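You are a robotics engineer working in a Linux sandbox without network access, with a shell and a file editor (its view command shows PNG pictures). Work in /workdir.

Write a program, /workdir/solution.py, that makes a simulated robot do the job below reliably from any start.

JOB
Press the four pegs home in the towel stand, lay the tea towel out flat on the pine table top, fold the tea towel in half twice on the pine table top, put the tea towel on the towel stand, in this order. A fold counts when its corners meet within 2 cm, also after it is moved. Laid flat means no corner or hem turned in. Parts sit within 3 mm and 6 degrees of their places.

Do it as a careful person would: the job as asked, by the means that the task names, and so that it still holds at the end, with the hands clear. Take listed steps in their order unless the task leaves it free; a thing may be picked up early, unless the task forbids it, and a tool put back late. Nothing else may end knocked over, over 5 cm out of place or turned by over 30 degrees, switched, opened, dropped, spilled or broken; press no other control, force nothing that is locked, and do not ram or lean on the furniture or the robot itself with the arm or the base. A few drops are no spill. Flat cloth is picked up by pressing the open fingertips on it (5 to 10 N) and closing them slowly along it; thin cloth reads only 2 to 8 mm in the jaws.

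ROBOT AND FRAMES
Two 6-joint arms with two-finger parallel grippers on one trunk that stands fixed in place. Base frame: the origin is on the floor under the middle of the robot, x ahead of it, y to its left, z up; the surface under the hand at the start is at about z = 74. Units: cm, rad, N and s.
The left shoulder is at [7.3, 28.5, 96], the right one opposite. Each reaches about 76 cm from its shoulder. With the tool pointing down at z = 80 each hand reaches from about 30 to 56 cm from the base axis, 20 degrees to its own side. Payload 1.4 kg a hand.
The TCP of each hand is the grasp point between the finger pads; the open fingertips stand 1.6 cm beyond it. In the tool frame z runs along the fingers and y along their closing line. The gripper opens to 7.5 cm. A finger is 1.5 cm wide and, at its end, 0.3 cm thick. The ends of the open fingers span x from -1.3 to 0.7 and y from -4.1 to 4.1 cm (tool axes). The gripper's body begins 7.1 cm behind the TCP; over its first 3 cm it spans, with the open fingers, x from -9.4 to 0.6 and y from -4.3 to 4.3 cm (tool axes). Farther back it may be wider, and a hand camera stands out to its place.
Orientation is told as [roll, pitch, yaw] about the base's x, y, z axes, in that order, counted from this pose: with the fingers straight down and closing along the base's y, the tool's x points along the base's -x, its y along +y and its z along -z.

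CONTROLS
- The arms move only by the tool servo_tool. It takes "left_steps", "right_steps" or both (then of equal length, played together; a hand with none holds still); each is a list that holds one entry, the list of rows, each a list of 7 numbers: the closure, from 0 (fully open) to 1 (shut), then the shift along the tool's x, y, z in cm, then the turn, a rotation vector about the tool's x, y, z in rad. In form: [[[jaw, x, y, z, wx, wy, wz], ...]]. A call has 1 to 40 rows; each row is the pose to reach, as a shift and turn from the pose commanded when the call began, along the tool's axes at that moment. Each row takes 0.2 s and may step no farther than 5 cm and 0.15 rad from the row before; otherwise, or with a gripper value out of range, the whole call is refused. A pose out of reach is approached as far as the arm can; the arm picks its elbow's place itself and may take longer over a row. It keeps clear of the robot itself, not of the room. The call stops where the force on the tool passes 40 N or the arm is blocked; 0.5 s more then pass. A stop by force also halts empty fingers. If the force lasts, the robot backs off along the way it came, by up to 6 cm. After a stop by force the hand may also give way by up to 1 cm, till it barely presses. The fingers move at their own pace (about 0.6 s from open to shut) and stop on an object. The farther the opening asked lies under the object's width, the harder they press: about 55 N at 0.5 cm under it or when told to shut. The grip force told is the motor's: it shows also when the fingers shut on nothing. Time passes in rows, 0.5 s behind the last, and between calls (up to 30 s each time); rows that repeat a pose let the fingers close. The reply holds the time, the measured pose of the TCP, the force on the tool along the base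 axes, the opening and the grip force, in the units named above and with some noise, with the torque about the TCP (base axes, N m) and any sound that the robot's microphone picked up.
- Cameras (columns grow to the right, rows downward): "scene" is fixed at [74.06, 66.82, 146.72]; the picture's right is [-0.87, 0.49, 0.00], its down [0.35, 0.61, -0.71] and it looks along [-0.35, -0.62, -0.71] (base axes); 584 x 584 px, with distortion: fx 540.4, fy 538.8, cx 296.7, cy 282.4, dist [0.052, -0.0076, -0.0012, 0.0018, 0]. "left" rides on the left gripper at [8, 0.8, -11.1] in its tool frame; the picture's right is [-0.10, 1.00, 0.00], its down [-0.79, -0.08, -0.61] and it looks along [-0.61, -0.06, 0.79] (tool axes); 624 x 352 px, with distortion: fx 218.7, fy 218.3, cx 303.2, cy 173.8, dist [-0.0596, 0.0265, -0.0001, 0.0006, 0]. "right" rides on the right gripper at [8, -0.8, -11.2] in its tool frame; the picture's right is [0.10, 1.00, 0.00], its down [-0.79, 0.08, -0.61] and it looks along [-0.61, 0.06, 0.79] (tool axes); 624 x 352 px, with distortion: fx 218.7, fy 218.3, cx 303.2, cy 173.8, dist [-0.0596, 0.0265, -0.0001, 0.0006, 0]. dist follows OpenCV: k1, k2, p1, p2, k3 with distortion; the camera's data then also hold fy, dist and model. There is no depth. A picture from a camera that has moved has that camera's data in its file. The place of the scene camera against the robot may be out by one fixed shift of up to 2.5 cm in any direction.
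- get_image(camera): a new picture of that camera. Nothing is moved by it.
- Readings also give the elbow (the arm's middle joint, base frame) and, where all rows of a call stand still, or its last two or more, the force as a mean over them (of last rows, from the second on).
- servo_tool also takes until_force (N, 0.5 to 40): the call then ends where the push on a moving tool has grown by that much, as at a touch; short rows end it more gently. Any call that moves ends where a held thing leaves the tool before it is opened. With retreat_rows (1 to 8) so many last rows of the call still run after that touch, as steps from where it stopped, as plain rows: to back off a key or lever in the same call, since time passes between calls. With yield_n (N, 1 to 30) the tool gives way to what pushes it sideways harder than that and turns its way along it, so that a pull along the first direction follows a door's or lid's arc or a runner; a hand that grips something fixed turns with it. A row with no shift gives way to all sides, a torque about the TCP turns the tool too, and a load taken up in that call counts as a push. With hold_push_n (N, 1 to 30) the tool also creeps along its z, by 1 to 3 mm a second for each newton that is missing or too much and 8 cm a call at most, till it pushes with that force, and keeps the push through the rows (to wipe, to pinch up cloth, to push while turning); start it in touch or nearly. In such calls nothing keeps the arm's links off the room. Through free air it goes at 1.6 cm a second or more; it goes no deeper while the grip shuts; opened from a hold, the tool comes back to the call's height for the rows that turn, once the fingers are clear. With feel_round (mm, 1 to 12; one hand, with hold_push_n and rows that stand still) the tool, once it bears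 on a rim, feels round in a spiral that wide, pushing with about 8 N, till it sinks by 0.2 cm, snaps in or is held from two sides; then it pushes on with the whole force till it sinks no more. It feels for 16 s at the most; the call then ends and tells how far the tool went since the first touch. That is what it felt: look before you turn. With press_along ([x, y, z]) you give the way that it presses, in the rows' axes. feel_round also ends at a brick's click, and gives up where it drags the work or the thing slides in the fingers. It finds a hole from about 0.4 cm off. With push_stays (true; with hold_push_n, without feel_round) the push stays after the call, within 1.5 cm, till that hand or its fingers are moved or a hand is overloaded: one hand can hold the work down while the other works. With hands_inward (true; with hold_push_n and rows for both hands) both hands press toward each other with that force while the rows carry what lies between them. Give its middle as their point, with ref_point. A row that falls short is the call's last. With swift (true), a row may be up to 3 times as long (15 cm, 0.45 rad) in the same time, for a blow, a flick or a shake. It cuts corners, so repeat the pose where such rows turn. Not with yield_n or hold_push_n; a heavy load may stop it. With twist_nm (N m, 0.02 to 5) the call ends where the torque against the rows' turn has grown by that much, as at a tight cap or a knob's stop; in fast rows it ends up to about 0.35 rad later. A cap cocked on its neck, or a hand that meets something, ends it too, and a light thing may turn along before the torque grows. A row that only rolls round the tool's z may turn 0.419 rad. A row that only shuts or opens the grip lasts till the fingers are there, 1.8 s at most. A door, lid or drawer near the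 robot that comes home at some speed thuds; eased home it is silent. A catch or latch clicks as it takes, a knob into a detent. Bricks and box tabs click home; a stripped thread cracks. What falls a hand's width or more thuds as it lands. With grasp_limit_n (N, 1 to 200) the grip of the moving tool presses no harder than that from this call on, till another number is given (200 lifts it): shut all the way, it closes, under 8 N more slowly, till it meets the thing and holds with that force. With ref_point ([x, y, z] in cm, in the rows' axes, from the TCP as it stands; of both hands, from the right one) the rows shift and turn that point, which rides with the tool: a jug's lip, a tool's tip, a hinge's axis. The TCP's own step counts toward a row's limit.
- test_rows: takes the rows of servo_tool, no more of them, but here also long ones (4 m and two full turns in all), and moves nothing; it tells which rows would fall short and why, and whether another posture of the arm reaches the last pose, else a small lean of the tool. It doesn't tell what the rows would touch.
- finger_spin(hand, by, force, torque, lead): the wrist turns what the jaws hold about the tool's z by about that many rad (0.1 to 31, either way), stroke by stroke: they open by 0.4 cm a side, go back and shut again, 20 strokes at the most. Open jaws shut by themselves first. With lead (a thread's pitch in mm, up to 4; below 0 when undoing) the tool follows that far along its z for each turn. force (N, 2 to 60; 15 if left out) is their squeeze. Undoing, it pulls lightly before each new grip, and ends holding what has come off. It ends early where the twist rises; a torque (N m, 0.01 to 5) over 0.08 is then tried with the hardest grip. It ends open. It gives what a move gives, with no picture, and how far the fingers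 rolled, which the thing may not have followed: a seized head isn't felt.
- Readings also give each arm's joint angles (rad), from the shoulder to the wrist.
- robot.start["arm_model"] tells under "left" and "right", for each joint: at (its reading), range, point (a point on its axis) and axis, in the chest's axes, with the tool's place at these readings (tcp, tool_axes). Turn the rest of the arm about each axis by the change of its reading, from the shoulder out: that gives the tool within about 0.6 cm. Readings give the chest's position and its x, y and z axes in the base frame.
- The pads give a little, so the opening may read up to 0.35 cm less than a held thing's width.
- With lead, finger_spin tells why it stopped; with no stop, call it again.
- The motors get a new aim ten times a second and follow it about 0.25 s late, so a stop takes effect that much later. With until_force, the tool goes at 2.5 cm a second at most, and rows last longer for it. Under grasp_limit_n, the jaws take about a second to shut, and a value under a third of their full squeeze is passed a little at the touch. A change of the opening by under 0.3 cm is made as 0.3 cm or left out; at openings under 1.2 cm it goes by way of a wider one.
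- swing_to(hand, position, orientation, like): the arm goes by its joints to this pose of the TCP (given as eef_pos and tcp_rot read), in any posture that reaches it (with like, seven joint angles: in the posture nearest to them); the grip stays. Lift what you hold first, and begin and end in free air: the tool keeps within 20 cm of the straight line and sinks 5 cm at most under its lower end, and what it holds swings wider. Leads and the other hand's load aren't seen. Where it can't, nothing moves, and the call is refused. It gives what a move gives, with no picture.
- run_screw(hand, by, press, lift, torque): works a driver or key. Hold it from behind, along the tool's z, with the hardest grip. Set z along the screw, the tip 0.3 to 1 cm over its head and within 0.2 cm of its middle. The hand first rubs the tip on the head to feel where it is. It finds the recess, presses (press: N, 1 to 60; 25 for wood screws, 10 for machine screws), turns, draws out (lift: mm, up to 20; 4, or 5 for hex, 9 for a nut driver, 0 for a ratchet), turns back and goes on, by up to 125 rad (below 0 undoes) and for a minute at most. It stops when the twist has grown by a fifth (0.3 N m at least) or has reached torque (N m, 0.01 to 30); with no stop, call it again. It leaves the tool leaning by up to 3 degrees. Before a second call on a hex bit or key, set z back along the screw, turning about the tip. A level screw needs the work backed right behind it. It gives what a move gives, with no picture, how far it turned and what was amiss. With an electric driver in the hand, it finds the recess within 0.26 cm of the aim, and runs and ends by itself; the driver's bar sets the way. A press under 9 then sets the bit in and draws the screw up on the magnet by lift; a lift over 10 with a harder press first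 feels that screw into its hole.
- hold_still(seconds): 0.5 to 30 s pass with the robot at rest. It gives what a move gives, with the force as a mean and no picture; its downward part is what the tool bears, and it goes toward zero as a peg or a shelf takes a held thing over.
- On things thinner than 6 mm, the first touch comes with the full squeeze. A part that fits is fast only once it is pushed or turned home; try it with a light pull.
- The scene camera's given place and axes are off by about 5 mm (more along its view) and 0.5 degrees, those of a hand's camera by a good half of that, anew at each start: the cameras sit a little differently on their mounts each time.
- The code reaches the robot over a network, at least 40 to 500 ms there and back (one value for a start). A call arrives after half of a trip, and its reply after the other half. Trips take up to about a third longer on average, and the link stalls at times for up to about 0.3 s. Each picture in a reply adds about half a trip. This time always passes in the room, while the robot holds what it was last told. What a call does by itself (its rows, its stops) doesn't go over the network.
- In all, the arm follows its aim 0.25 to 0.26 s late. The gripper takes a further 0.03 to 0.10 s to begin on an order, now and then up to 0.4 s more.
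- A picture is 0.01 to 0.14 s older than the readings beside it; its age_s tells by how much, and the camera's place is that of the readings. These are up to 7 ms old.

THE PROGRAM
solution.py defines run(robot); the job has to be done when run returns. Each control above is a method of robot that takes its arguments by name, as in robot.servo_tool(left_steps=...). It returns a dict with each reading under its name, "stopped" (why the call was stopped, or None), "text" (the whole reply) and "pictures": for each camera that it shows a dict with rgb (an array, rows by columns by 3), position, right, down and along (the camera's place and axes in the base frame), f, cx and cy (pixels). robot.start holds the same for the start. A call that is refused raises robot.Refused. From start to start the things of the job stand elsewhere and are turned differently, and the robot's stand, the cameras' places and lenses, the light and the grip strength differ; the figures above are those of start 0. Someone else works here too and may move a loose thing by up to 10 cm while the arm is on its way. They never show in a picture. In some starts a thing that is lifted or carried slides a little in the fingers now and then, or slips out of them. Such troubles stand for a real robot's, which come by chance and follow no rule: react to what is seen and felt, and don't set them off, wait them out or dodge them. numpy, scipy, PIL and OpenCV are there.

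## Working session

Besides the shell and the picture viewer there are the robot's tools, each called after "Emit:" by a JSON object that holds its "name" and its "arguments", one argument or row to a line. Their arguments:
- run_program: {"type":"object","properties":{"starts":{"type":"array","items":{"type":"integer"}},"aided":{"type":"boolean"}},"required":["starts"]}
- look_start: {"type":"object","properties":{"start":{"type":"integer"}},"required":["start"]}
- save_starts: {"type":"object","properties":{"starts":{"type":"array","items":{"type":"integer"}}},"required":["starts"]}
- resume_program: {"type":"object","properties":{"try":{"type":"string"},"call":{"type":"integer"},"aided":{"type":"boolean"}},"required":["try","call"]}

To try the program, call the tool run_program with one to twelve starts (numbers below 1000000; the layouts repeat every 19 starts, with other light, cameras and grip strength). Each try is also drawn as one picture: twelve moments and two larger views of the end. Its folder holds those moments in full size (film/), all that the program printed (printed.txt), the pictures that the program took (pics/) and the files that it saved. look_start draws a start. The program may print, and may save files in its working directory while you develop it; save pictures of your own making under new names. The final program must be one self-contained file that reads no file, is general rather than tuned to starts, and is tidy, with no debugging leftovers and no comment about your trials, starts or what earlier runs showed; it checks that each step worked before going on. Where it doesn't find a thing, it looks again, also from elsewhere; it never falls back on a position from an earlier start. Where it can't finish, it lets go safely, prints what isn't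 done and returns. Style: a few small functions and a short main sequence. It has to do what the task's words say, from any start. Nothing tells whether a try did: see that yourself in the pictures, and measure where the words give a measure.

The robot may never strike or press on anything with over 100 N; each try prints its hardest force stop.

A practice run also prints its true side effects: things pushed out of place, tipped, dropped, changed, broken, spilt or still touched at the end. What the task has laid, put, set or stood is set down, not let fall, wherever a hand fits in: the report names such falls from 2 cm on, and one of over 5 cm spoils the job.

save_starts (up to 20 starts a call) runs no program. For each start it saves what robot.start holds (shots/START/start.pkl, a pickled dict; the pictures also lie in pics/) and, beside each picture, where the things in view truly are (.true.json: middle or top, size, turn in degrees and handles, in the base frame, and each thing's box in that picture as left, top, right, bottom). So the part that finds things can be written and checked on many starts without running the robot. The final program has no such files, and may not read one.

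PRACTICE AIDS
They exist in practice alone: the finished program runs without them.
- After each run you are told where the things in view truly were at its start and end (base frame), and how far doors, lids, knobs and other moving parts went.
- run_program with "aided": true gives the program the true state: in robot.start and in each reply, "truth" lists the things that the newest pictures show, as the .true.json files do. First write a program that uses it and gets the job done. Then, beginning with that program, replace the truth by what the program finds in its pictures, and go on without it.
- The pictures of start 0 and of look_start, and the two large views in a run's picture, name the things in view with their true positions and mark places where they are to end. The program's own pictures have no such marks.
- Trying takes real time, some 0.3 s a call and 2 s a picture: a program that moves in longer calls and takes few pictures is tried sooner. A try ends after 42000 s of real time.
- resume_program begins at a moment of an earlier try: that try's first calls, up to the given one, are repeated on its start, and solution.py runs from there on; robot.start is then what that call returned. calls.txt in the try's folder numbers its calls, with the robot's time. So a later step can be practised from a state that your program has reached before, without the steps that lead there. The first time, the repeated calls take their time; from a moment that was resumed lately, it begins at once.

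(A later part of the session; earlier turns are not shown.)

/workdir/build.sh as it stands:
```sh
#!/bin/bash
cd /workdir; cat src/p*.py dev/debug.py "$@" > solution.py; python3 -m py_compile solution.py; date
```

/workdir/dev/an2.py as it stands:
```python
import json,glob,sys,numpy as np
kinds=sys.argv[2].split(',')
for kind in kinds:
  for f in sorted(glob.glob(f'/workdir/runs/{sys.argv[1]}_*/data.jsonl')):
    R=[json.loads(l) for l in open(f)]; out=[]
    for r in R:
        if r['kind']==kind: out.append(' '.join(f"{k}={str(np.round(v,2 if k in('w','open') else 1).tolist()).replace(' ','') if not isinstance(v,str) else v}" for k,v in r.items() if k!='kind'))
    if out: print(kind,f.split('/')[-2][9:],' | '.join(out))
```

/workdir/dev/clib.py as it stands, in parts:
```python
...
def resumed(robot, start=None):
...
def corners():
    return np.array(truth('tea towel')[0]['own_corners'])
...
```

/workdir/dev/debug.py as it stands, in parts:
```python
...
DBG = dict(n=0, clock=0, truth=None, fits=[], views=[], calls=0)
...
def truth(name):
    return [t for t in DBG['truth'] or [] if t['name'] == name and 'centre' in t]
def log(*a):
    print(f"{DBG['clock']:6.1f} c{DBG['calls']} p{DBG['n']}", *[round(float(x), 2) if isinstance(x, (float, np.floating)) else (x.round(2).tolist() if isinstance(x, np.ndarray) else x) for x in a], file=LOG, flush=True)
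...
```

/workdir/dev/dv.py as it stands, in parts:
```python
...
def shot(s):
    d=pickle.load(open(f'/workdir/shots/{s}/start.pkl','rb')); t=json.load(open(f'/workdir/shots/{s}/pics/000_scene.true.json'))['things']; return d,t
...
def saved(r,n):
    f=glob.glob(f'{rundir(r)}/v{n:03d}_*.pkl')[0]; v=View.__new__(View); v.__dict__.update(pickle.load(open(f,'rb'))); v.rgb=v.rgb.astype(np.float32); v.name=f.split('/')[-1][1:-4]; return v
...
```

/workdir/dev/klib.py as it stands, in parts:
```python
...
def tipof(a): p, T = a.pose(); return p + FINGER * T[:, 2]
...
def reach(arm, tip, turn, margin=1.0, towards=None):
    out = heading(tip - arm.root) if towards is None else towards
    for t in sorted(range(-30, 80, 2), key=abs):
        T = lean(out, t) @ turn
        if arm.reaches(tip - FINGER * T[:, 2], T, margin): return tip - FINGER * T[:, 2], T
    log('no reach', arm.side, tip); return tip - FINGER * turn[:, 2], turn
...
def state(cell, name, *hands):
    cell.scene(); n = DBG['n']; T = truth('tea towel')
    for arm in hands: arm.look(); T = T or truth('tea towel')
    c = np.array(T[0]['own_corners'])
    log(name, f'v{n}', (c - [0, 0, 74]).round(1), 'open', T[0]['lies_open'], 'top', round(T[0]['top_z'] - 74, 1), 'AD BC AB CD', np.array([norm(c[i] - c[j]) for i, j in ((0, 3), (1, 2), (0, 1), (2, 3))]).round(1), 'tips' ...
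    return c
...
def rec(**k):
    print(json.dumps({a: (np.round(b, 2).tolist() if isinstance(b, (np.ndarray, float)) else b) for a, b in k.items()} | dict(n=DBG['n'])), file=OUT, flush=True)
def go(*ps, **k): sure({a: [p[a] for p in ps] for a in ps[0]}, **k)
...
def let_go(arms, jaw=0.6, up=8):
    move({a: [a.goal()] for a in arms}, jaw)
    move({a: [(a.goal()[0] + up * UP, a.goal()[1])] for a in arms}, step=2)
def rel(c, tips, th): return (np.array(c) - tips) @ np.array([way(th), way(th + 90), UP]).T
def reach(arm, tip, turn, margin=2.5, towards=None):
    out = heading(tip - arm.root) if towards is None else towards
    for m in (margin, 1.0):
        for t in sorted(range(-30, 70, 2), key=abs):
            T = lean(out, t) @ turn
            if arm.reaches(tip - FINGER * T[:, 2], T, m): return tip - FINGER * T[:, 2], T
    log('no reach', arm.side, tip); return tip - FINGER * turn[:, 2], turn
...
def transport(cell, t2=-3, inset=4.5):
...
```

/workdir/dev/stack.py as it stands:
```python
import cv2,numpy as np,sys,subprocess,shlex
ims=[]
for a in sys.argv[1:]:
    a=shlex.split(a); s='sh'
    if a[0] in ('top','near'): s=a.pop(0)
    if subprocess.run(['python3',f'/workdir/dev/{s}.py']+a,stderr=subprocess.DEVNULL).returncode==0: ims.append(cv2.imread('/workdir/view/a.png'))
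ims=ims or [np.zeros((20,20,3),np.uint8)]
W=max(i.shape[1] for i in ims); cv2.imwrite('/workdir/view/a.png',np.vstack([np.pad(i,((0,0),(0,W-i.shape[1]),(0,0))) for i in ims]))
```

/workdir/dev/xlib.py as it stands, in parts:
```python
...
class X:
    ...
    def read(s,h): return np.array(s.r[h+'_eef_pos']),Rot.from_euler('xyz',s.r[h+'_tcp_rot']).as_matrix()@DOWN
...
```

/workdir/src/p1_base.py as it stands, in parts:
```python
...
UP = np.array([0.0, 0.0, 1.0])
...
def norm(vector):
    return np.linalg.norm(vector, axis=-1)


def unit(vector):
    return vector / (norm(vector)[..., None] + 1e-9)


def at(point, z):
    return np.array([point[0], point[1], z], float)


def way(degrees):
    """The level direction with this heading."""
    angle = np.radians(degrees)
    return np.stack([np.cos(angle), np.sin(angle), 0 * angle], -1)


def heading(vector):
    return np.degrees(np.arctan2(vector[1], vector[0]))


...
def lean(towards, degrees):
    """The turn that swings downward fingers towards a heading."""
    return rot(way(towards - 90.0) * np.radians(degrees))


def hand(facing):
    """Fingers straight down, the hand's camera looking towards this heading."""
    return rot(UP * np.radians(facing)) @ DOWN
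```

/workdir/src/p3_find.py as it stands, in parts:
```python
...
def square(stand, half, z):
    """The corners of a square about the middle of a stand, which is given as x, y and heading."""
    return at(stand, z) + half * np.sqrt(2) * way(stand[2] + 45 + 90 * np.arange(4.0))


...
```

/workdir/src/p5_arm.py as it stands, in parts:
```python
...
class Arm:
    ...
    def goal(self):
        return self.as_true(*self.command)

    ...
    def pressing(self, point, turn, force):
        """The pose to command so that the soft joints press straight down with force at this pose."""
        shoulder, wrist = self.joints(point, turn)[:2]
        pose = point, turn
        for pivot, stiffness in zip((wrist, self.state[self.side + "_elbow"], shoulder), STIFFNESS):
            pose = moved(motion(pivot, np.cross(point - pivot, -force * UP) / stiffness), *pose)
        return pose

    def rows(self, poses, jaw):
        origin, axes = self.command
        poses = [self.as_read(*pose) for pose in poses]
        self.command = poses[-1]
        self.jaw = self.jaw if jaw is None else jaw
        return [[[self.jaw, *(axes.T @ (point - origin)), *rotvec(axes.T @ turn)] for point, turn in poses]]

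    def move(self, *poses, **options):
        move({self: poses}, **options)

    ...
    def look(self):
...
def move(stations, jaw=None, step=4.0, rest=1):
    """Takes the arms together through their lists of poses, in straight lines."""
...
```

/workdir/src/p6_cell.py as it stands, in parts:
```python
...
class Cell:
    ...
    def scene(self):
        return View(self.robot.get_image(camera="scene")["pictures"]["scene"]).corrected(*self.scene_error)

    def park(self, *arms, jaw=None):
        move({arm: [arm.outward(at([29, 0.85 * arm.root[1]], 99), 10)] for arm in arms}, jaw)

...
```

```bash
cd /workdir && python3 dev/an2.py 032 grip,flat,grip2,fold,grip3,fold2,grip4,stand; grep -E "!!|no reach|pinch pose|no pinch|Trouble" runs/032_*/log.txt | cut -c1-200;  grep -oE "c[0-9]+ p[0-9]+ [a-z0-9]+ v[0-9]+" runs/032_*/log.txt | tr '\n' ';'
```

```text
grip 0 n_try=0 w=[0.22,0.18] rel=[[-0.3,1.6,-0.0],[0.1,-0.1,1.4]] n=2
flat 0 fl=45 rl=15 far=[40.9,43.8] open=1.0 top=1.3 length=[39.3,39.7] wide=32.7 cz=[1.0,0.1] rel=[[-2.7,0.7,-1.0],[-2.8,-1.7,-1.5]] n=6
grip2 0 n_try=0 w=[0.17,0.2] rel=[[-0.2,0.4,0.6],[0.8,-0.9,1.4]] n=8
fold 0 fl=15 rel=[[-1.5,1.7,-1.2],[-1.6,-1.8,-0.9]] miss=[[2.5,0.4,0.4],[0.2,-0.0,0.6]] n=12
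grip3 0 n_try=2 w=[0.18,0.36] rel=[[-0.5,0.8,1.8],[0.4,-0.0,-0.2]] n=18
 250.4 c3 p1 pinch pose left [44.73, -17.74, 74.0] tilt 38 2.0
 250.4 c3 p1 pinch pose right [46.67, -39.83, 74.0] tilt 0 2.0
 281.3 c18 p7 pinch pose left [41.24, -6.52, 74.0] tilt 0 2.0
 281.3 c18 p7 pinch pose right [47.12, -37.36, 74.0] tilt 0 2.0
 316.1 c34 p13 pinch pose left [50.82, 1.48, 74.0] tilt 18 2.0
 316.1 c34 p13 pinch pose right [36.43, -7.28, 74.0] tilt 10 2.0
 329.6 c39 p14 pinch pose left [50.82, 1.48, 74.0] tilt 18 2.0
 337.2 c44 p15 pinch pose left [50.82, 1.48, 74.0] tilt 18 2.0
 352.5 c52 p18   !! right hand out of reach, approached as far as the arm can row 7 (row 7: the arm would meet the other arm; short by 0.3 cm and 0.0 rad)
    raise Trouble(stopped)
<run_path>.Trouble: right hand out of reach, approached as far as the arm can
c3 p1 gathered v1;c8 p2 gripped v2;c17 p6 flat v4;c23 p8 gripped v8;c26 p9 back v9;c32 p12 folded v10;c51 p18 gripped v16;
```

```bash
cd /workdir && grep -E "back|folded|pinched" runs/032_start0/log.txt | cut -c1-260; python3 dev/stack.py "032 9,10,13,14,16 250 table" "032 11,12,17,18 250 table"; cp view/a.png view/b.png; python3 -c "
import cv2,glob,numpy as np
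f=sorted(glob.glob('runs/032_start0/film/*'))[-1]; im=cv2.imread(f); a=cv2.imread('view/a.png'); im=cv2.resize(im[:,im.shape[1]//2-im.shape[0]//2:][:,:im.shape[0]],(250,250)); a[250:,1000:]=im; cv2.imwrite('view/a.png',a)"
```

```text
 264.2 c7 p1 pinched [0.21, 0.18] [0.22, 0.18] land [0.2, -0.0, 0.8] [-0.4, -0.0, -0.1]
 291.6 c22 p7 pinched [0.18, 0.2] [0.17, 0.2] land [-0.1, -0.0, 0.4] [-0.3, -0.0, -0.0]
 303.9 c26 p9 back v9 [[49.7, 0.0, 10.3], [63.9, -28.3, 10.5], [53.2, -35.1, 0.1], [35.7, -6.9, 0.1]] open 0.6 top 10.5 AD BC AB CD [18.6, 16.4, 31.7, 33.2] tips [50.3, -0.3, 9.7] [64.0, -27.0, 9.1] [0.15, 0.18]
 310.9 c32 p12 folded v10 [[36.4, -6.3, 0.5], [53.6, -35.0, 0.7], [53.4, -35.1, 0.1], [34.5, -7.9, 0.1]] open 0.52 top 1.7 AD BC AB CD [2.5, 0.6, 33.5, 33.1] tips [38.4, -6.7, 9.1] [54.0, -32.6, 9.1] [2.95, 2.98]
 329.6 c38 p13 pinched [0.0, 0.36] [0.0, 0.36] land [-0.1, 0.3, 0.3] [-0.3, -0.1, 0.2]
 337.2 c43 p14 pinched [0.0] [0.0] land [0.1, 0.4, 0.4]
 349.4 c48 p15 pinched [0.2] [0.18] land [-0.2, 0.0, 0.4]
 352.5 c52 p18 Traceback (most recent call last):Traceback (most recent call last):
  File "<string>", line 3, in <module>
    f=sorted(glob.glob('runs/032_start0/film/*'))[-1]; im=cv2.imread(f); a=cv2.imread('view/a.png'); im=cv2.resize(im[:,im.shape[1]//2-im.shape[0]//2:][:,:im.shape[0]],(250,250)); a[250:,1000:]=im; cv2.imwrite('view/a.png',a)
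                                                                                                                                                                                    ~^^^^^^^^^^^^
ValueError: could not broadcast input array from shape (250,250,3) into shape (500,0,3)
```

View /workdir/view/a.png

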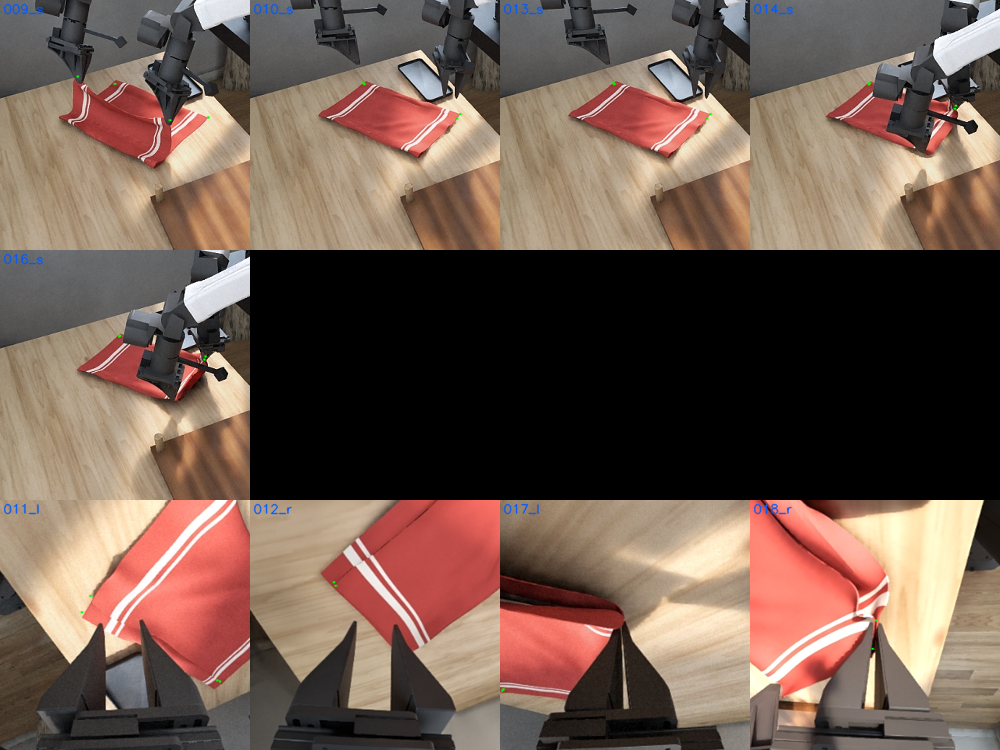

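```bash
cd /workdir && cat > dev/k5.py <<'EOF'
def test(robot, stations):
    keep = {a: a.command for a in stations[0]}
    steps = {a.side + '_steps': a.rows([s[a] for s in stations], None) for a in stations[0]}
    for a in keep: a.command = keep[a]
    try: return robot.test_rows(**steps)['text']
    except Exception as e: return 'EXC ' + str(e)
def experiment(robot):
    cell = resumed(robot, 0); L, R = cell.left, cell.right
    cell.scene(); c = corners(); th = 32; t0 = th - 90; lf = -35; t2 = -3; Q = (45, -16); span = 16.5; e = 2.4; first = True
    for rs, ls, lk, ra in itertools.product((0, 15, 30), (0, 15), (0.0, 0.5), (110, 135)):
        def pair(o, t, d, h, f=0, k=0):
            o = at(o, 74) + e * way(t + 90)
            return {L: reach(L, o + d * way(t) + span * way(t + 90) + h * UP, lean(t, f) @ lean(t - 90, ls) @ hand(lf + lk * (t - t0))), R: reach(R, o + d * way(t) + h * UP, lean(t, f) @ lean(t + 90, rs) @ hand(t + ra + (135 - ra) * k))}
        o = (34.5, -7.9)
        S = [pair(o, t0, 8, 18, 15, 0.5), pair(o, t0, 10, 30, 30), pair(Q, t2, 0, 36, 45), pair(Q, t2, 8, 27, 45), pair(Q, t2, 20, 15, 40), pair(Q, t2, 12, 8.5, 20, 0.3), pair(Q, t2, 7, 5, 10, 0.8), pair(Q, t2, 2, 2, 0, 1)]
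        text = test(robot, S)
        if first: log(text); first = False
        import re
        log(rs, ls, lk, ra, re.findall(r'(left|right)[^\n]*?rows? ([\d, to]+)', text), set(re.findall(r'short by ([\d.]+)', text)), 'other' * ('other arm' in text), len(text))
EOF
./build.sh dev/clib.py dev/klib.py dev/k5.py
```

```text
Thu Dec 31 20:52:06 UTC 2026
```

Emit:
{"name": "resume_program", "arguments": {
  "try": "032_start0",
  "call": 228,
  "aided": true
}}

```text
start 0: the program ran to its end; ended at 357 s after 26 calls; force stops 0; side effects: tea towel is still touched; picture: runs/033_start0/film.png
truly, at the start (base frame, cm): towel stand middle [47.8, 27.0, 74.8], turned -93.0 degrees; pine peg middle [35.9, -19.9, 77.4], turned -88.0 degrees; pine peg middle [36.2, -25.0, 77.4], turned -88.0 degrees; pine peg middle [36.4, -30.2, 77.4], turned -88.0 degrees; pine peg middle [36.6, -35.4, 77.4], turned -88.0 degrees; tea towel middle [58.4, -30.1, 75.2], its own corners [[44.1, -16.2, 74.1], [46.0, -40.5, 74.1], [71.2, -42.8, 74.1], [70.9, -19.5, 74.1]], 48% lying open; pine table top top [69.5, 40.0, 74.0], turned -90.0 degrees; towel stand top [47.8, 27.0, 75.7], turned -93.0 degrees; peg tray middle [36.3, -27.6, 74.6], turned -88.0 degrees
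truly, at the end (base frame, cm): towel stand middle [47.9, 27.0, 74.8], turned -94.0 degrees; pine peg middle [59.3, 14.1, 77.5], turned -38.0 degrees; pine peg middle [34.9, 15.6, 77.5], turned -42.0 degrees; pine peg middle [60.8, 38.5, 77.5], turned 0.0 degrees; pine peg middle [36.4, 40.0, 77.5], turned 28.0 degrees; tea towel middle [50.1, -15.0, 74.6], its own corners [[36.5, -6.7, 78.5], [52.3, -32.8, 74.6], [52.5, -33.2, 74.1], [36.3, -8.0, 76.5]], 49% lying open; pine table top top [69.5, 40.0, 74.0], turned -90.0 degrees; towel stand top [47.9, 27.0, 75.7], turned -94.0 degrees; peg tray middle [36.3, -27.7, 74.6], turned -88.0 degrees
real s 23
```

```bash
cd /workdir && tail -5 runs/032_start0/calls.txt; cut -c1-900 runs/033_start0/log.txt | head -40
```

```text
228 349.4 s servo_tool
229 349.6 s get_image
230 349.9 s get_image
231 350.3 s get_image
232 352.5 s servo_tool
   0.0 c3 p1 left hand would fall short: row 2, 3, 4 (row 2: the arm would meet the other arm; short by 6.9 cm and 0.175 rad; another posture of the arm reaches the last pose)
right hand would fall short: row 1, 2, 3 (row 1: the arm would meet the other arm; short by 6.7 cm and 0.192 rad; another posture of the arm reaches the last pose)
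   0.0 c3 p1 0 0 0.0 110 [('left', '2, 3, 4 '), ('right', '1, 2, 3 ')] {'6.9', '6.7'} other 326
   0.0 c4 p1 0 0 0.0 135 [('right', '1, 2, 3 ')] {'6.7'} other 163
   0.0 c5 p1 0 0 0.5 110 [('left', '2 '), ('right', '1, 2 ')] {'6.9', '6.7'} other 317
   0.0 c6 p1 0 0 0.5 135 [('right', '1, 2 ')] {'6.7'} other 160
   0.0 c7 p1 0 15 0.0 110 [] set()  21
   0.0 c8 p1 0 15 0.0 135 [] set()  21
   0.0 c9 p1 0 15 0.5 110 [] set()  21
   0.0 c10 p1 0 15 0.5 135 [] set()  21
   0.0 c11 p1 15 0 0.0 110 [] set()  21
   0.0 c11 p1 no reach right [65.1, -14.65, 89.0]
   0.0 c12 p1 15 0 0.0 135 [] set()  21
   0.0 c13 p1 15 0 0.5 110 [] set()  21
   0.0 c13 p1 no reach right [65.1, -14.65, 89.0]
   0.0 c14 p1 15 0 0.5 135 [] set()  21
   0.0 c15 p1 15 15 0.0 110 [] set()  21
   0.0 c15 p1 no reach right [65.1, -14.65, 89.0]
   0.0 c16 p1 15 15 0.0 135 [] set()  21
   0.0 c17 p1 15 15 0.5 110 [] set()  21
   0.0 c17 p1 no reach right [65.1, -14.65, 89.0]
   0.0 c18 p1 15 15 0.5 135 [] set()  21
   0.0 c19 p1 30 0 0.0 110 [] set()  21
   0.0 c19 p1 no reach right [53.11, -14.02, 101.0]
   0.0 c19 p1 no reach right [65.1, -14.65, 89.0]
   0.0 c20 p1 30 0 0.0 135 [('right', '5 ')] {'10.7'}  166
   0.0 c21 p1 30 0 0.5 110 [] set()  21
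   0.0 c21 p1 no reach right [53.11, -14.02, 101.0]
   0.0 c21 p1 no reach right [65.1, -14.65, 89.0]
   0.0 c22 p1 30 0 0.5 135 [('right', '5 ')] {'10.7'}  166
   0.0 c23 p1 30 15 0.0 110 [] set()  21
   0.0 c23 p1 no reach right [53.11, -14.02, 101.0]
   0.0 c23 p1 no reach right [65.1, -14.65, 89.0]
   0.0 c24 p1 30 15 0.0 135 [('right', '5 ')] {'10.7'}  166
   0.0 c25 p1 30 15 0.5 110 [] set()  21
   0.0 c25 p1 no reach right [53.11, -14.02, 101.0]
   0.0 c25 p1 no reach right [65.1, -14.65, 89.0]
   0.0 c26 p1 30 15 0.5 135 [('right', '5 ')] {'10.7'}  166
```

```bash
cd /workdir && cat >> dev/klib.py <<'EOF'
def carry_two(cell, o, th, t2=-3, Q=(45, -16), fl=15, f=3.4, lf=-35):
    L, R = cell.left, cell.right; u = way(th)
    span = (tipof(L) - tipof(R)) @ u + 0.5; t0 = th - 90; e = 0.707 * f; log('span', span)
    def pair(o, t, d, h, f=0, k=0):
        o = at(o, 74) + e * way(t + 90)
        return {L: reach(L, o + d * way(t) + span * way(t + 90) + h * UP, lean(t, f) @ lean(t - 90, 18) @ hand(lf + 0.5 * (t - t0))), R: reach(R, o + d * way(t) + h * UP, lean(t, f) @ lean(t + 90, 5) @ lean(t + 45, fl * k) @ hand(t + 108 + 20 * k))}
    go(pair(o, t0, 8, 18, 15, 0.5), pair(o, t0, 10, 30, 30), pair(Q, t2, 0, 36, 45), step=2.5, rest=5)
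    state(cell, 'hang')
    go(pair(Q, t2, -2, 34, 45), pair(Q, t2, 2, 31, 45), pair(Q, t2, 8, 27, 45), pair(Q, t2, 14, 21, 45), pair(Q, t2, 20, 15, 40), step=2)
    state(cell, 'half')
    go(pair(Q, t2, 16, 12, 30), pair(Q, t2, 12, 8.5, 20, 0.3), step=2)
    c = state(cell, 'back', L, R); M = (c[1] + c[2]) / 2
    go(pair(M, t2, e + 5, 5, 10, 0.8), pair(M, t2, e + 2, 2.5, 0, 1), pair(M, t2, e, 2.0, 0, 1), step=1.5); tip = tipof(R)
    let_go([L, R]); c = state(cell, 'folded2', L, R)
    rec(kind='fold2', rel=rel(c[[0, 3]], tip, t2), miss=rel(c, c.mean(0), t2), worst=norm(c[:, None] - c).max())
    cell.park(R)
EOF
cat > dev/k6.py <<'EOF'
def experiment(robot):
    cell = resumed(robot, 0)
    carry_two(cell, (34.5, -7.9), 35); transport(cell)
EOF
./build.sh dev/clib.py dev/klib.py dev/k6.py
cat > dev/rep.sh <<'EOF'
python3 dev/an2.py $1 ${2:-grip,flat,grip2,fold,grip3,fold2,grip4,stand}; grep -hE "!!|no reach|no pinch|Trouble:|Error" runs/$1_*/log.txt | cut -c1-200;  grep -hoE "c[0-9]+ p[0-9]+ [a-z0-9]+ v[0-9]+" $(ls -d runs/$1_* | head -1)/log.txt | sed 's/ p[0-9]*//' | tr '\n' ';'
EOF
```

```text
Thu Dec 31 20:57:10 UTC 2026
```

Emit:
{"name": "resume_program", "arguments": {
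  "try": "032_start0",
  "call": 228,
  "aided": true
}}

```text
start 0: the program ran to its end; ended at 417 s after 33 calls; force stops 0; side effects: none; picture: runs/034_start0/film.png
truly, at the start (base frame, cm): towel stand middle [47.8, 27.0, 74.8], turned -93.0 degrees; pine peg middle [35.9, -19.9, 77.4], turned -88.0 degrees; pine peg middle [36.2, -25.0, 77.4], turned -88.0 degrees; pine peg middle [36.4, -30.2, 77.4], turned -88.0 degrees; pine peg middle [36.6, -35.4, 77.4], turned -88.0 degrees; tea towel middle [58.4, -30.1, 75.2], its own corners [[44.1, -16.2, 74.1], [46.0, -40.5, 74.1], [71.2, -42.8, 74.1], [70.9, -19.5, 74.1]], 48% lying open; pine table top top [69.5, 40.0, 74.0], turned -90.0 degrees; towel stand top [47.8, 27.0, 75.7], turned -93.0 degrees; peg tray middle [36.3, -27.6, 74.6], turned -88.0 degrees
truly, at the end (base frame, cm): towel stand middle [47.9, 27.0, 74.8], turned -94.0 degrees; pine peg middle [59.3, 14.1, 77.5], turned -38.0 degrees; pine peg middle [34.9, 15.6, 77.5], turned -42.0 degrees; pine peg middle [60.8, 38.5, 77.5], turned 0.0 degrees; pine peg middle [36.4, 40.0, 77.5], turned 28.0 degrees; tea towel middle [50.5, 30.6, 77.0], its own corners [[39.1, 24.7, 78.6], [69.3, 27.0, 74.3], [38.8, 23.4, 75.8], [43.1, 24.8, 76.9]], 30% lying open; pine table top top [69.5, 40.0, 74.0], turned -90.0 degrees; towel stand top [47.9, 27.0, 75.7], turned -94.0 degrees; peg tray middle [36.3, -27.7, 74.6], turned -88.0 degrees
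real s 137
```

```bash
cd /workdir && bash dev/rep.sh 034; grep -E " v[0-9]+ " runs/034_start0/log.txt | cut -c1-130;  python3 dev/stack.py "034 1,2,3,6,9,10 216 table" "034 4,5,7,8,11 216 table" "034 12-14 300 full"
```

```text
fold2 0 rel=[[-2.5,0.1,0.6],[-1.4,-1.7,-1.6]] miss=[[-0.4,2.1,1.8],[0.7,0.4,-0.8],[-1.1,-2.7,-0.6],[0.7,0.2,-0.4]] worst=5.3 n=8
grip4 0 n_try=0 w=0.39 rel=[[0.4,1.8,0.1],[-0.5,0.3,-2.6],[-1.0,0.8,-0.9],[0.2,-0.1,-0.8]] n=11
stand 0 miss=[[-8.0,2.8,2.2],[21.0,-5.9,-2.1],[-8.8,1.7,-0.6],[-4.2,1.4,0.5]] worst=30.8 centre=[2.6,3.6,1.3] n=14
c3 hang v1;c5 half v2;c9 back v3;c15 folded2 v6;c24 gripped v10;c26 hang v12;c28 over v13;c33 stand v14; 355.5 c3 p1 hang v1 [[43.5, -12.0, 36.9], [47.0, -14.8, 6.1], [44.3, -16.5, 5.8], [44.6, -13.5, 35.0]] open 0.08 top 36.9 AD BC A
 360.6 c5 p2 half v2 [[63.3, -13.0, 16.2], [52.1, -14.8, 0.1], [50.1, -17.8, 0.4], [64.3, -14.5, 14.2]] open 0.3 top 16.2 AD BC AB
 363.0 c9 p5 back v3 [[55.8, -13.3, 10.0], [52.1, -14.8, 0.1], [50.1, -17.8, 0.4], [56.3, -14.2, 7.6]] open 0.3 top 10.2 AD BC AB 
 369.8 c15 p8 folded2 v6 [[51.1, -13.1, 2.6], [52.1, -14.8, 0.1], [50.1, -17.8, 0.3], [52.1, -15.0, 0.4]] open 0.29 top 3.2 AD BC 
 395.3 c24 p11 gripped v10 [[50.4, -13.8, 2.8], [50.7, -15.5, 0.1], [50.0, -15.5, 1.8], [51.5, -15.3, 1.9]] open 0.28 top 3.3 AD B
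 399.7 c26 p12 hang v12 [[56.2, -8.3, 31.5], [63.4, -18.0, 1.9], [57.4, -9.6, 30.4], [58.4, -8.6, 29.6]] open 0.11 top 31.8 AD BC 
 405.3 c28 p13 over v13 [[59.7, 31.9, 28.3], [68.8, 26.1, 0.1], [59.7, 31.5, 26.4], [60.3, 31.8, 25.4]] open 0.12 top 28.8 AD BC A
 416.1 c33 p14 stand v14 [[39.1, 24.7, 4.6], [69.3, 27.0, 0.3], [38.8, 23.4, 1.8], [43.1, 24.8, 2.9]] open 0.3 top 6.0 AD BC AB CD
```

View /workdir/view/a.png

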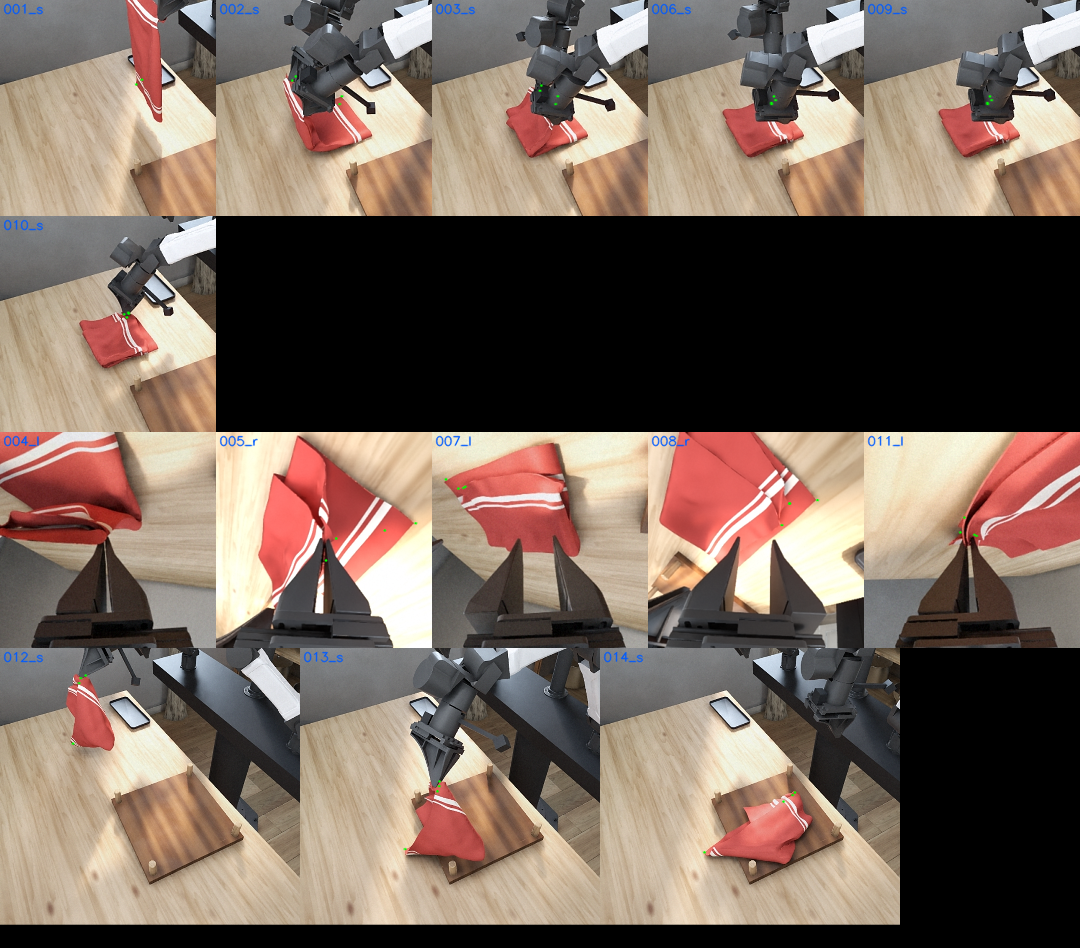

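```bash
cd /workdir
cat > dev/k7.py <<'EOF'
def slide(cell, arm, p, vec, force, name, facing=None):
    c0 = corners(); f = heading(at(p, 74) - arm.root) if facing is None else facing
    P, T = reach(arm, at(p, 74), hand(f))
    arm.move((at(arm.goal()[0], max(arm.goal()[0][2], 82)), arm.goal()[1]), (P + 6 * UP, T), (P + 3 * UP, T), jaw=1.0)
    arm.move((P + 0.6 * UP, T), arm.pressing(P - 0.2 * UP, T, force), step=1.2); a = tipof(arm)
    if norm(vec) > 0: arm.move(arm.pressing(P + vec - 0.2 * UP, T, force), step=0.5, rest=2)
    b = tipof(arm); arm.move((P + vec + 5 * UP, T), step=2)
    arm.look(); cell.scene(); c = corners()
    log(name, f"v{DBG['n']}", 'finger', (b - a).round(1), 'z', round(a[2] - 74, 1), 'moves', (c - c0).round(1), 'top', truth('tea towel')[0]['top_z'] - 74, 'AD', norm(c[0] - c[3]), 'BC', norm(c[1] - c[2]))
def experiment(robot):
    cell = resumed(robot, 0); L, R = cell.left, cell.right
    c = state(cell, 'start'); v = unit(at(c[3] - c[2], 0)); th = heading(v) - 90; u = way(th); z = np.zeros(3)
    slide(cell, R, c[1] + 4 * way(th + 45), -2 * way(th + 45), 5, 'out5')
    slide(cell, R, corners()[1] + 4 * way(th + 45), 2 * way(th + 45), 2, 'in2')
    slide(cell, R, corners()[1] + 4 * way(th + 45), -2 * way(th + 45), 0.5, 'out0')
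    c = corners(); slide(cell, R, c[2] - 2 * u + 2.5 * v, 3 * u, 4, 'fence', th + 90)
    cell.park(R)
    c = corners(); slide(cell, L, c[0] + 3 * way(th - 45), at(c[3] - c[0], 0), 2, 'left')
    c = corners(); slide(cell, L, c[3] - 2 * u - 2.5 * v, 3 * u, 4, 'fenceL', th - 90)
    cell.park(L); c = corners()
    for s in (31, 24, 17, 10):
        slide(cell, R, c[2] + s * v + 18.8 * u, z, 6, f'dab{s}')
    cell.park(R); state(cell, 'end')
EOF
./build.sh dev/clib.py dev/klib.py dev/k7.py
```

```text
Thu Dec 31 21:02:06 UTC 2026
```

Emit:
{"name": "resume_program", "arguments": {
  "try": "032_start0",
  "call": 212,
  "aided": true
}}

```text
start 0: the program ran to its end; ended at 340 s after 21 calls; force stops 0; side effects: none; picture: runs/035_start0/film.png
truly, at the start (base frame, cm): towel stand middle [47.8, 27.0, 74.8], turned -93.0 degrees; pine peg middle [35.9, -19.9, 77.4], turned -88.0 degrees; pine peg middle [36.2, -25.0, 77.4], turned -88.0 degrees; pine peg middle [36.4, -30.2, 77.4], turned -88.0 degrees; pine peg middle [36.6, -35.4, 77.4], turned -88.0 degrees; tea towel middle [58.4, -30.1, 75.2], its own corners [[44.1, -16.2, 74.1], [46.0, -40.5, 74.1], [71.2, -42.8, 74.1], [70.9, -19.5, 74.1]], 48% lying open; pine table top top [69.5, 40.0, 74.0], turned -90.0 degrees; towel stand top [47.8, 27.0, 75.7], turned -93.0 degrees; peg tray middle [36.3, -27.6, 74.6], turned -88.0 degrees
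truly, at the end (base frame, cm): towel stand middle [47.9, 27.0, 74.8], turned -94.0 degrees; pine peg middle [59.3, 14.1, 77.5], turned -38.0 degrees; pine peg middle [34.9, 15.6, 77.5], turned -42.0 degrees; pine peg middle [60.8, 38.5, 77.5], turned 0.0 degrees; pine peg middle [36.4, 40.0, 77.5], turned 28.0 degrees; tea towel middle [52.1, -17.8, 74.3], its own corners [[36.4, -7.1, 74.5], [53.6, -35.9, 74.9], [53.4, -36.0, 74.1], [34.5, -8.5, 74.1]], 52% lying open; pine table top top [69.5, 40.0, 74.0], turned -90.0 degrees; towel stand top [47.9, 27.0, 75.7], turned -94.0 degrees; peg tray middle [36.3, -27.7, 74.6], turned -88.0 degrees
<run_path>.Trouble: right hand out of reach, approached as far as the arm can
real s 33
```

```bash
cd /workdir && cut -c1-230 runs/035_start0/log.txt | sed 's/, /,/g';  python3 dev/stack.py "035 1,22 300 table"
```

```text
   0.0 c2 p1 start v1 [[36.4,-6.3,0.5],[53.6,-35.0,0.7],[53.4,-35.1,0.1],[34.5,-7.9,0.1]] open 0.52 top 1.7 AD BC AB CD [2.5,0.6,33.5,33.1] tips [38.4,-6.7,9.1] [54.1,-32.8,9.2] [2.95,2.98]
 320.1 c8 p3 out5 v3 finger [-0.1,-0.7,0.0] z 0.2 moves [[0.0,-0.2,0.0],[-0.2,-0.4,0.0],[-0.2,-0.4,0.0],[0.0,0.0,0.0]] top 1.7 AD 2.39 BC 0.64
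 327.4 c14 p5 in2 v5 finger [0.4,1.5,0.0] z 0.3 moves [[0.0,0.0,0.0],[0.1,0.7,0.2],[0.4,0.5,0.0],[0.0,0.0,0.0]] top 1.7 AD 2.39 BC 0.86
 334.5 c20 p7 out0 v7 finger [-0.1,-1.4,-0.0] z 0.3 moves [[0.0,-0.6,0.0],[0.1,-1.2,0.0],[-0.2,-1.0,0.0],[0.0,-0.6,0.0]] top 1.7 AD 2.39 BC 0.83
 334.5 c20 p7 no reach right [50.33,-35.09,74.0]
 339.5 c21 p7   !! right hand out of reach,approached as far as the arm can row 18 (row 18: joint 6 at its end (1 is at the shoulder); short by 0.3 cm and 0.122 rad)
 339.5 c21 p7 Traceback (most recent call last):
  File "solution.py",line 708,in run
    (experiment if 'experiment' in globals() else _run)(Spy(robot))
    ~~~~~~~~~~~~~~~~~~~~~~~~~~~~~~~~~~~~~~~~~~~~~~~~~~~^^^^^^^^^^^^
  File "solution.py",line 953,in experiment
    c = corners(); slide(cell,R,c[2] - 2 * u + 2.5 * v,3 * u,4,'fence',th + 90)
                   ~~~~~^^^^^^^^^^^^^^^^^^^^^^^^^^^^^^^^^^^^^^^^^^^^^^^^^^^^^^^^^^^^^
  File "solution.py",line 941,in slide
    arm.move((at(arm.goal()[0],max(arm.goal()[0][2],82)),arm.goal()[1]),(P + 6 * UP,T),(P + 3 * UP,T),jaw=1.0)
    ~~~~~~~~^^^^^^^^^^^^^^^^^^^^^^^^^^^^^^^^^^^^^^^^^^^^^^^^^^^^^^^^^^^^^^^^^^^^^^^^^^^^^^^^^^^^^^^^^^^^^^^^^^^^^^^^^^
  File "solution.py",line 374,in move
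    move({self: poses},**options)
    ~~~~^^^^^^^^^^^^^^^^^^^^^^^^^^
  File "solution.py",line 431,in move
    play({arm: path[1:] + path[-1:] * rest for arm,path in paths.items()},jaw)
    ~~~~^^^^^^^^^^^^^^^^^^^^^^^^^^^^^^^^^^^^^^^^^^^^^^^^^^^^^^^^^^^^^^^^^^^^^^^^
  File "solution.py",line 416,in play
    raise Trouble(stopped)
<run_path>.Trouble: right hand out of reach,approached as far as the arm can
```

View /workdir/view/a.png

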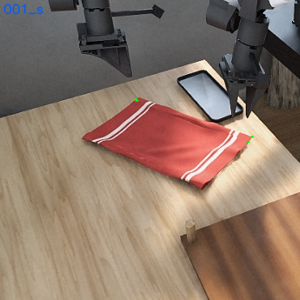

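```bash
cd /workdir
python3 - <<'EOF'
exec(open('dev/dv.py').read())
v=saved('035',1); print([t for t in v.truth if t['name']=='tea towel'])
for s in range(19):
    d,t=shot(s); S=[x for x in t if x['name']=='towel stand'][0]; T=[x for x in t if x['name']=='peg tray'][0]
    yaw=(S['yaw']+45)%90-45; q=square([*S['centre'][:2],yaw],14,0); k=q[:,1].argmin()
    w=way(T['yaw']+180); c=at(T['centre'],0)+w*T['size'][0]/2+np.cross(w,UP)*T['size'][1]/2
    print(s,S['centre'][:2],yaw,'corner',q[k,:2].round(1),'tray',c[:2].round(1),'gap %.1f'%(q[k,1]-c[1]),'cam',np.round(d['pictures']['scene']['position']))
EOF
```

```text
[{'name': 'tea towel', 'centre': [52.0, -16.9, 74.3], 'corners': [[52.1, -36.1, 74.2], [69.5, -26.6, 74.3], [52.2, 2.1, 74.2], [34.5, -7.9, 74.1]], 'top_z': 75.7, 'own_corners': [[36.4, -6.3, 74.5], [53.6, -35.0, 74.7], [53.4, -35.1, 74.1], [34.5, -7.9, 74.1]], 'lies_open': 0.52}]
0 [47.8, 27.0] -3.0 corner [61.  12.3] tray [ 40.4 -16.4] gap 28.7 cam [ 74.  67. 147.]
1 [51.6, 34.0] -21.0 corner [59.7 15.9] tray [ 42.4 -20.9] gap 36.9 cam [ 91. -67. 141.]
2 [49.7, 41.4] 8.0 corner [37.8 25.6] tray [ 42.1 -16.8] gap 42.4 cam [ 76. -79. 191.]
3 [51.1, 34.1] 25.0 corner [44.3 15.5] tray [ 40.4 -20. ] gap 35.5 cam [ 67.  75. 159.]
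4 [52.1, 24.2] -26.0 corner [58.5  5.5] tray [ 40.7 -17.4] gap 22.9 cam [ 94.  28. 168.]
5 [49.5, 34.2] 21.0 corner [41.4 16.1] tray [ 42.9 -20.6] gap 36.7 cam [ 96. -30. 167.]
6 [50.0, 33.9] -7.0 corner [62.2 18.3] tray [ 40.2 -16.2] gap 34.5 cam [ 94.  43. 163.]
7 [48.9, 41.0] 16.0 corner [39.3 23.7] tray [ 42.3 -20.6] gap 44.3 cam [ 79.  57. 172.]
8 [50.2, 30.3] 18.0 corner [41.2 12.7] tray [ 42. -17.] gap 29.6 cam [ 85.  55. 162.]
9 [50.0, 35.6] -5.0 corner [62.7 20.4] tray [ 42.2 -20.8] gap 41.3 cam [ 87.  42. 169.]
10 [51.4, 29.5] 15.0 corner [41.5 12.4] tray [ 41.1 -16.2] gap 28.5 cam [ 80. -50. 164.]
11 [51.5, 37.4] -10.0 corner [62.9 21.2] tray [ 41.6 -18.1] gap 39.3 cam [ 76. -74. 141.]
12 [51.6, 34.6] 19.0 corner [42.9 16.8] tray [ 40.5 -20.7] gap 37.5 cam [ 94. -84. 179.]
13 [51.1, 26.8] -21.0 corner [59.2  8.7] tray [ 41.7 -16.8] gap 25.5 cam [ 60.  61. 166.]
14 [52.2, 27.8] -16.0 corner [61.8 10.5] tray [ 41.3 -20.5] gap 31.0 cam [ 44.  95. 185.]
15 [51.7, 41.1] -14.0 corner [61.9 24.1] tray [ 41.2 -15.8] gap 40.0 cam [ 48.  68. 174.]
16 [49.5, 39.2] 9.0 corner [37.9 23.2] tray [ 41.1 -20.6] gap 43.8 cam [ 60.  76. 161.]
17 [49.2, 34.2] 16.0 corner [39.6 16.9] tray [ 41.4 -20.1] gap 37.0 cam [ 84.  54. 165.]
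18 [51.1, 36.0] 22.0 corner [43.4 17.8] tray [ 42.  -17.6] gap 35.4 cam [ 55. -81. 142.]
```

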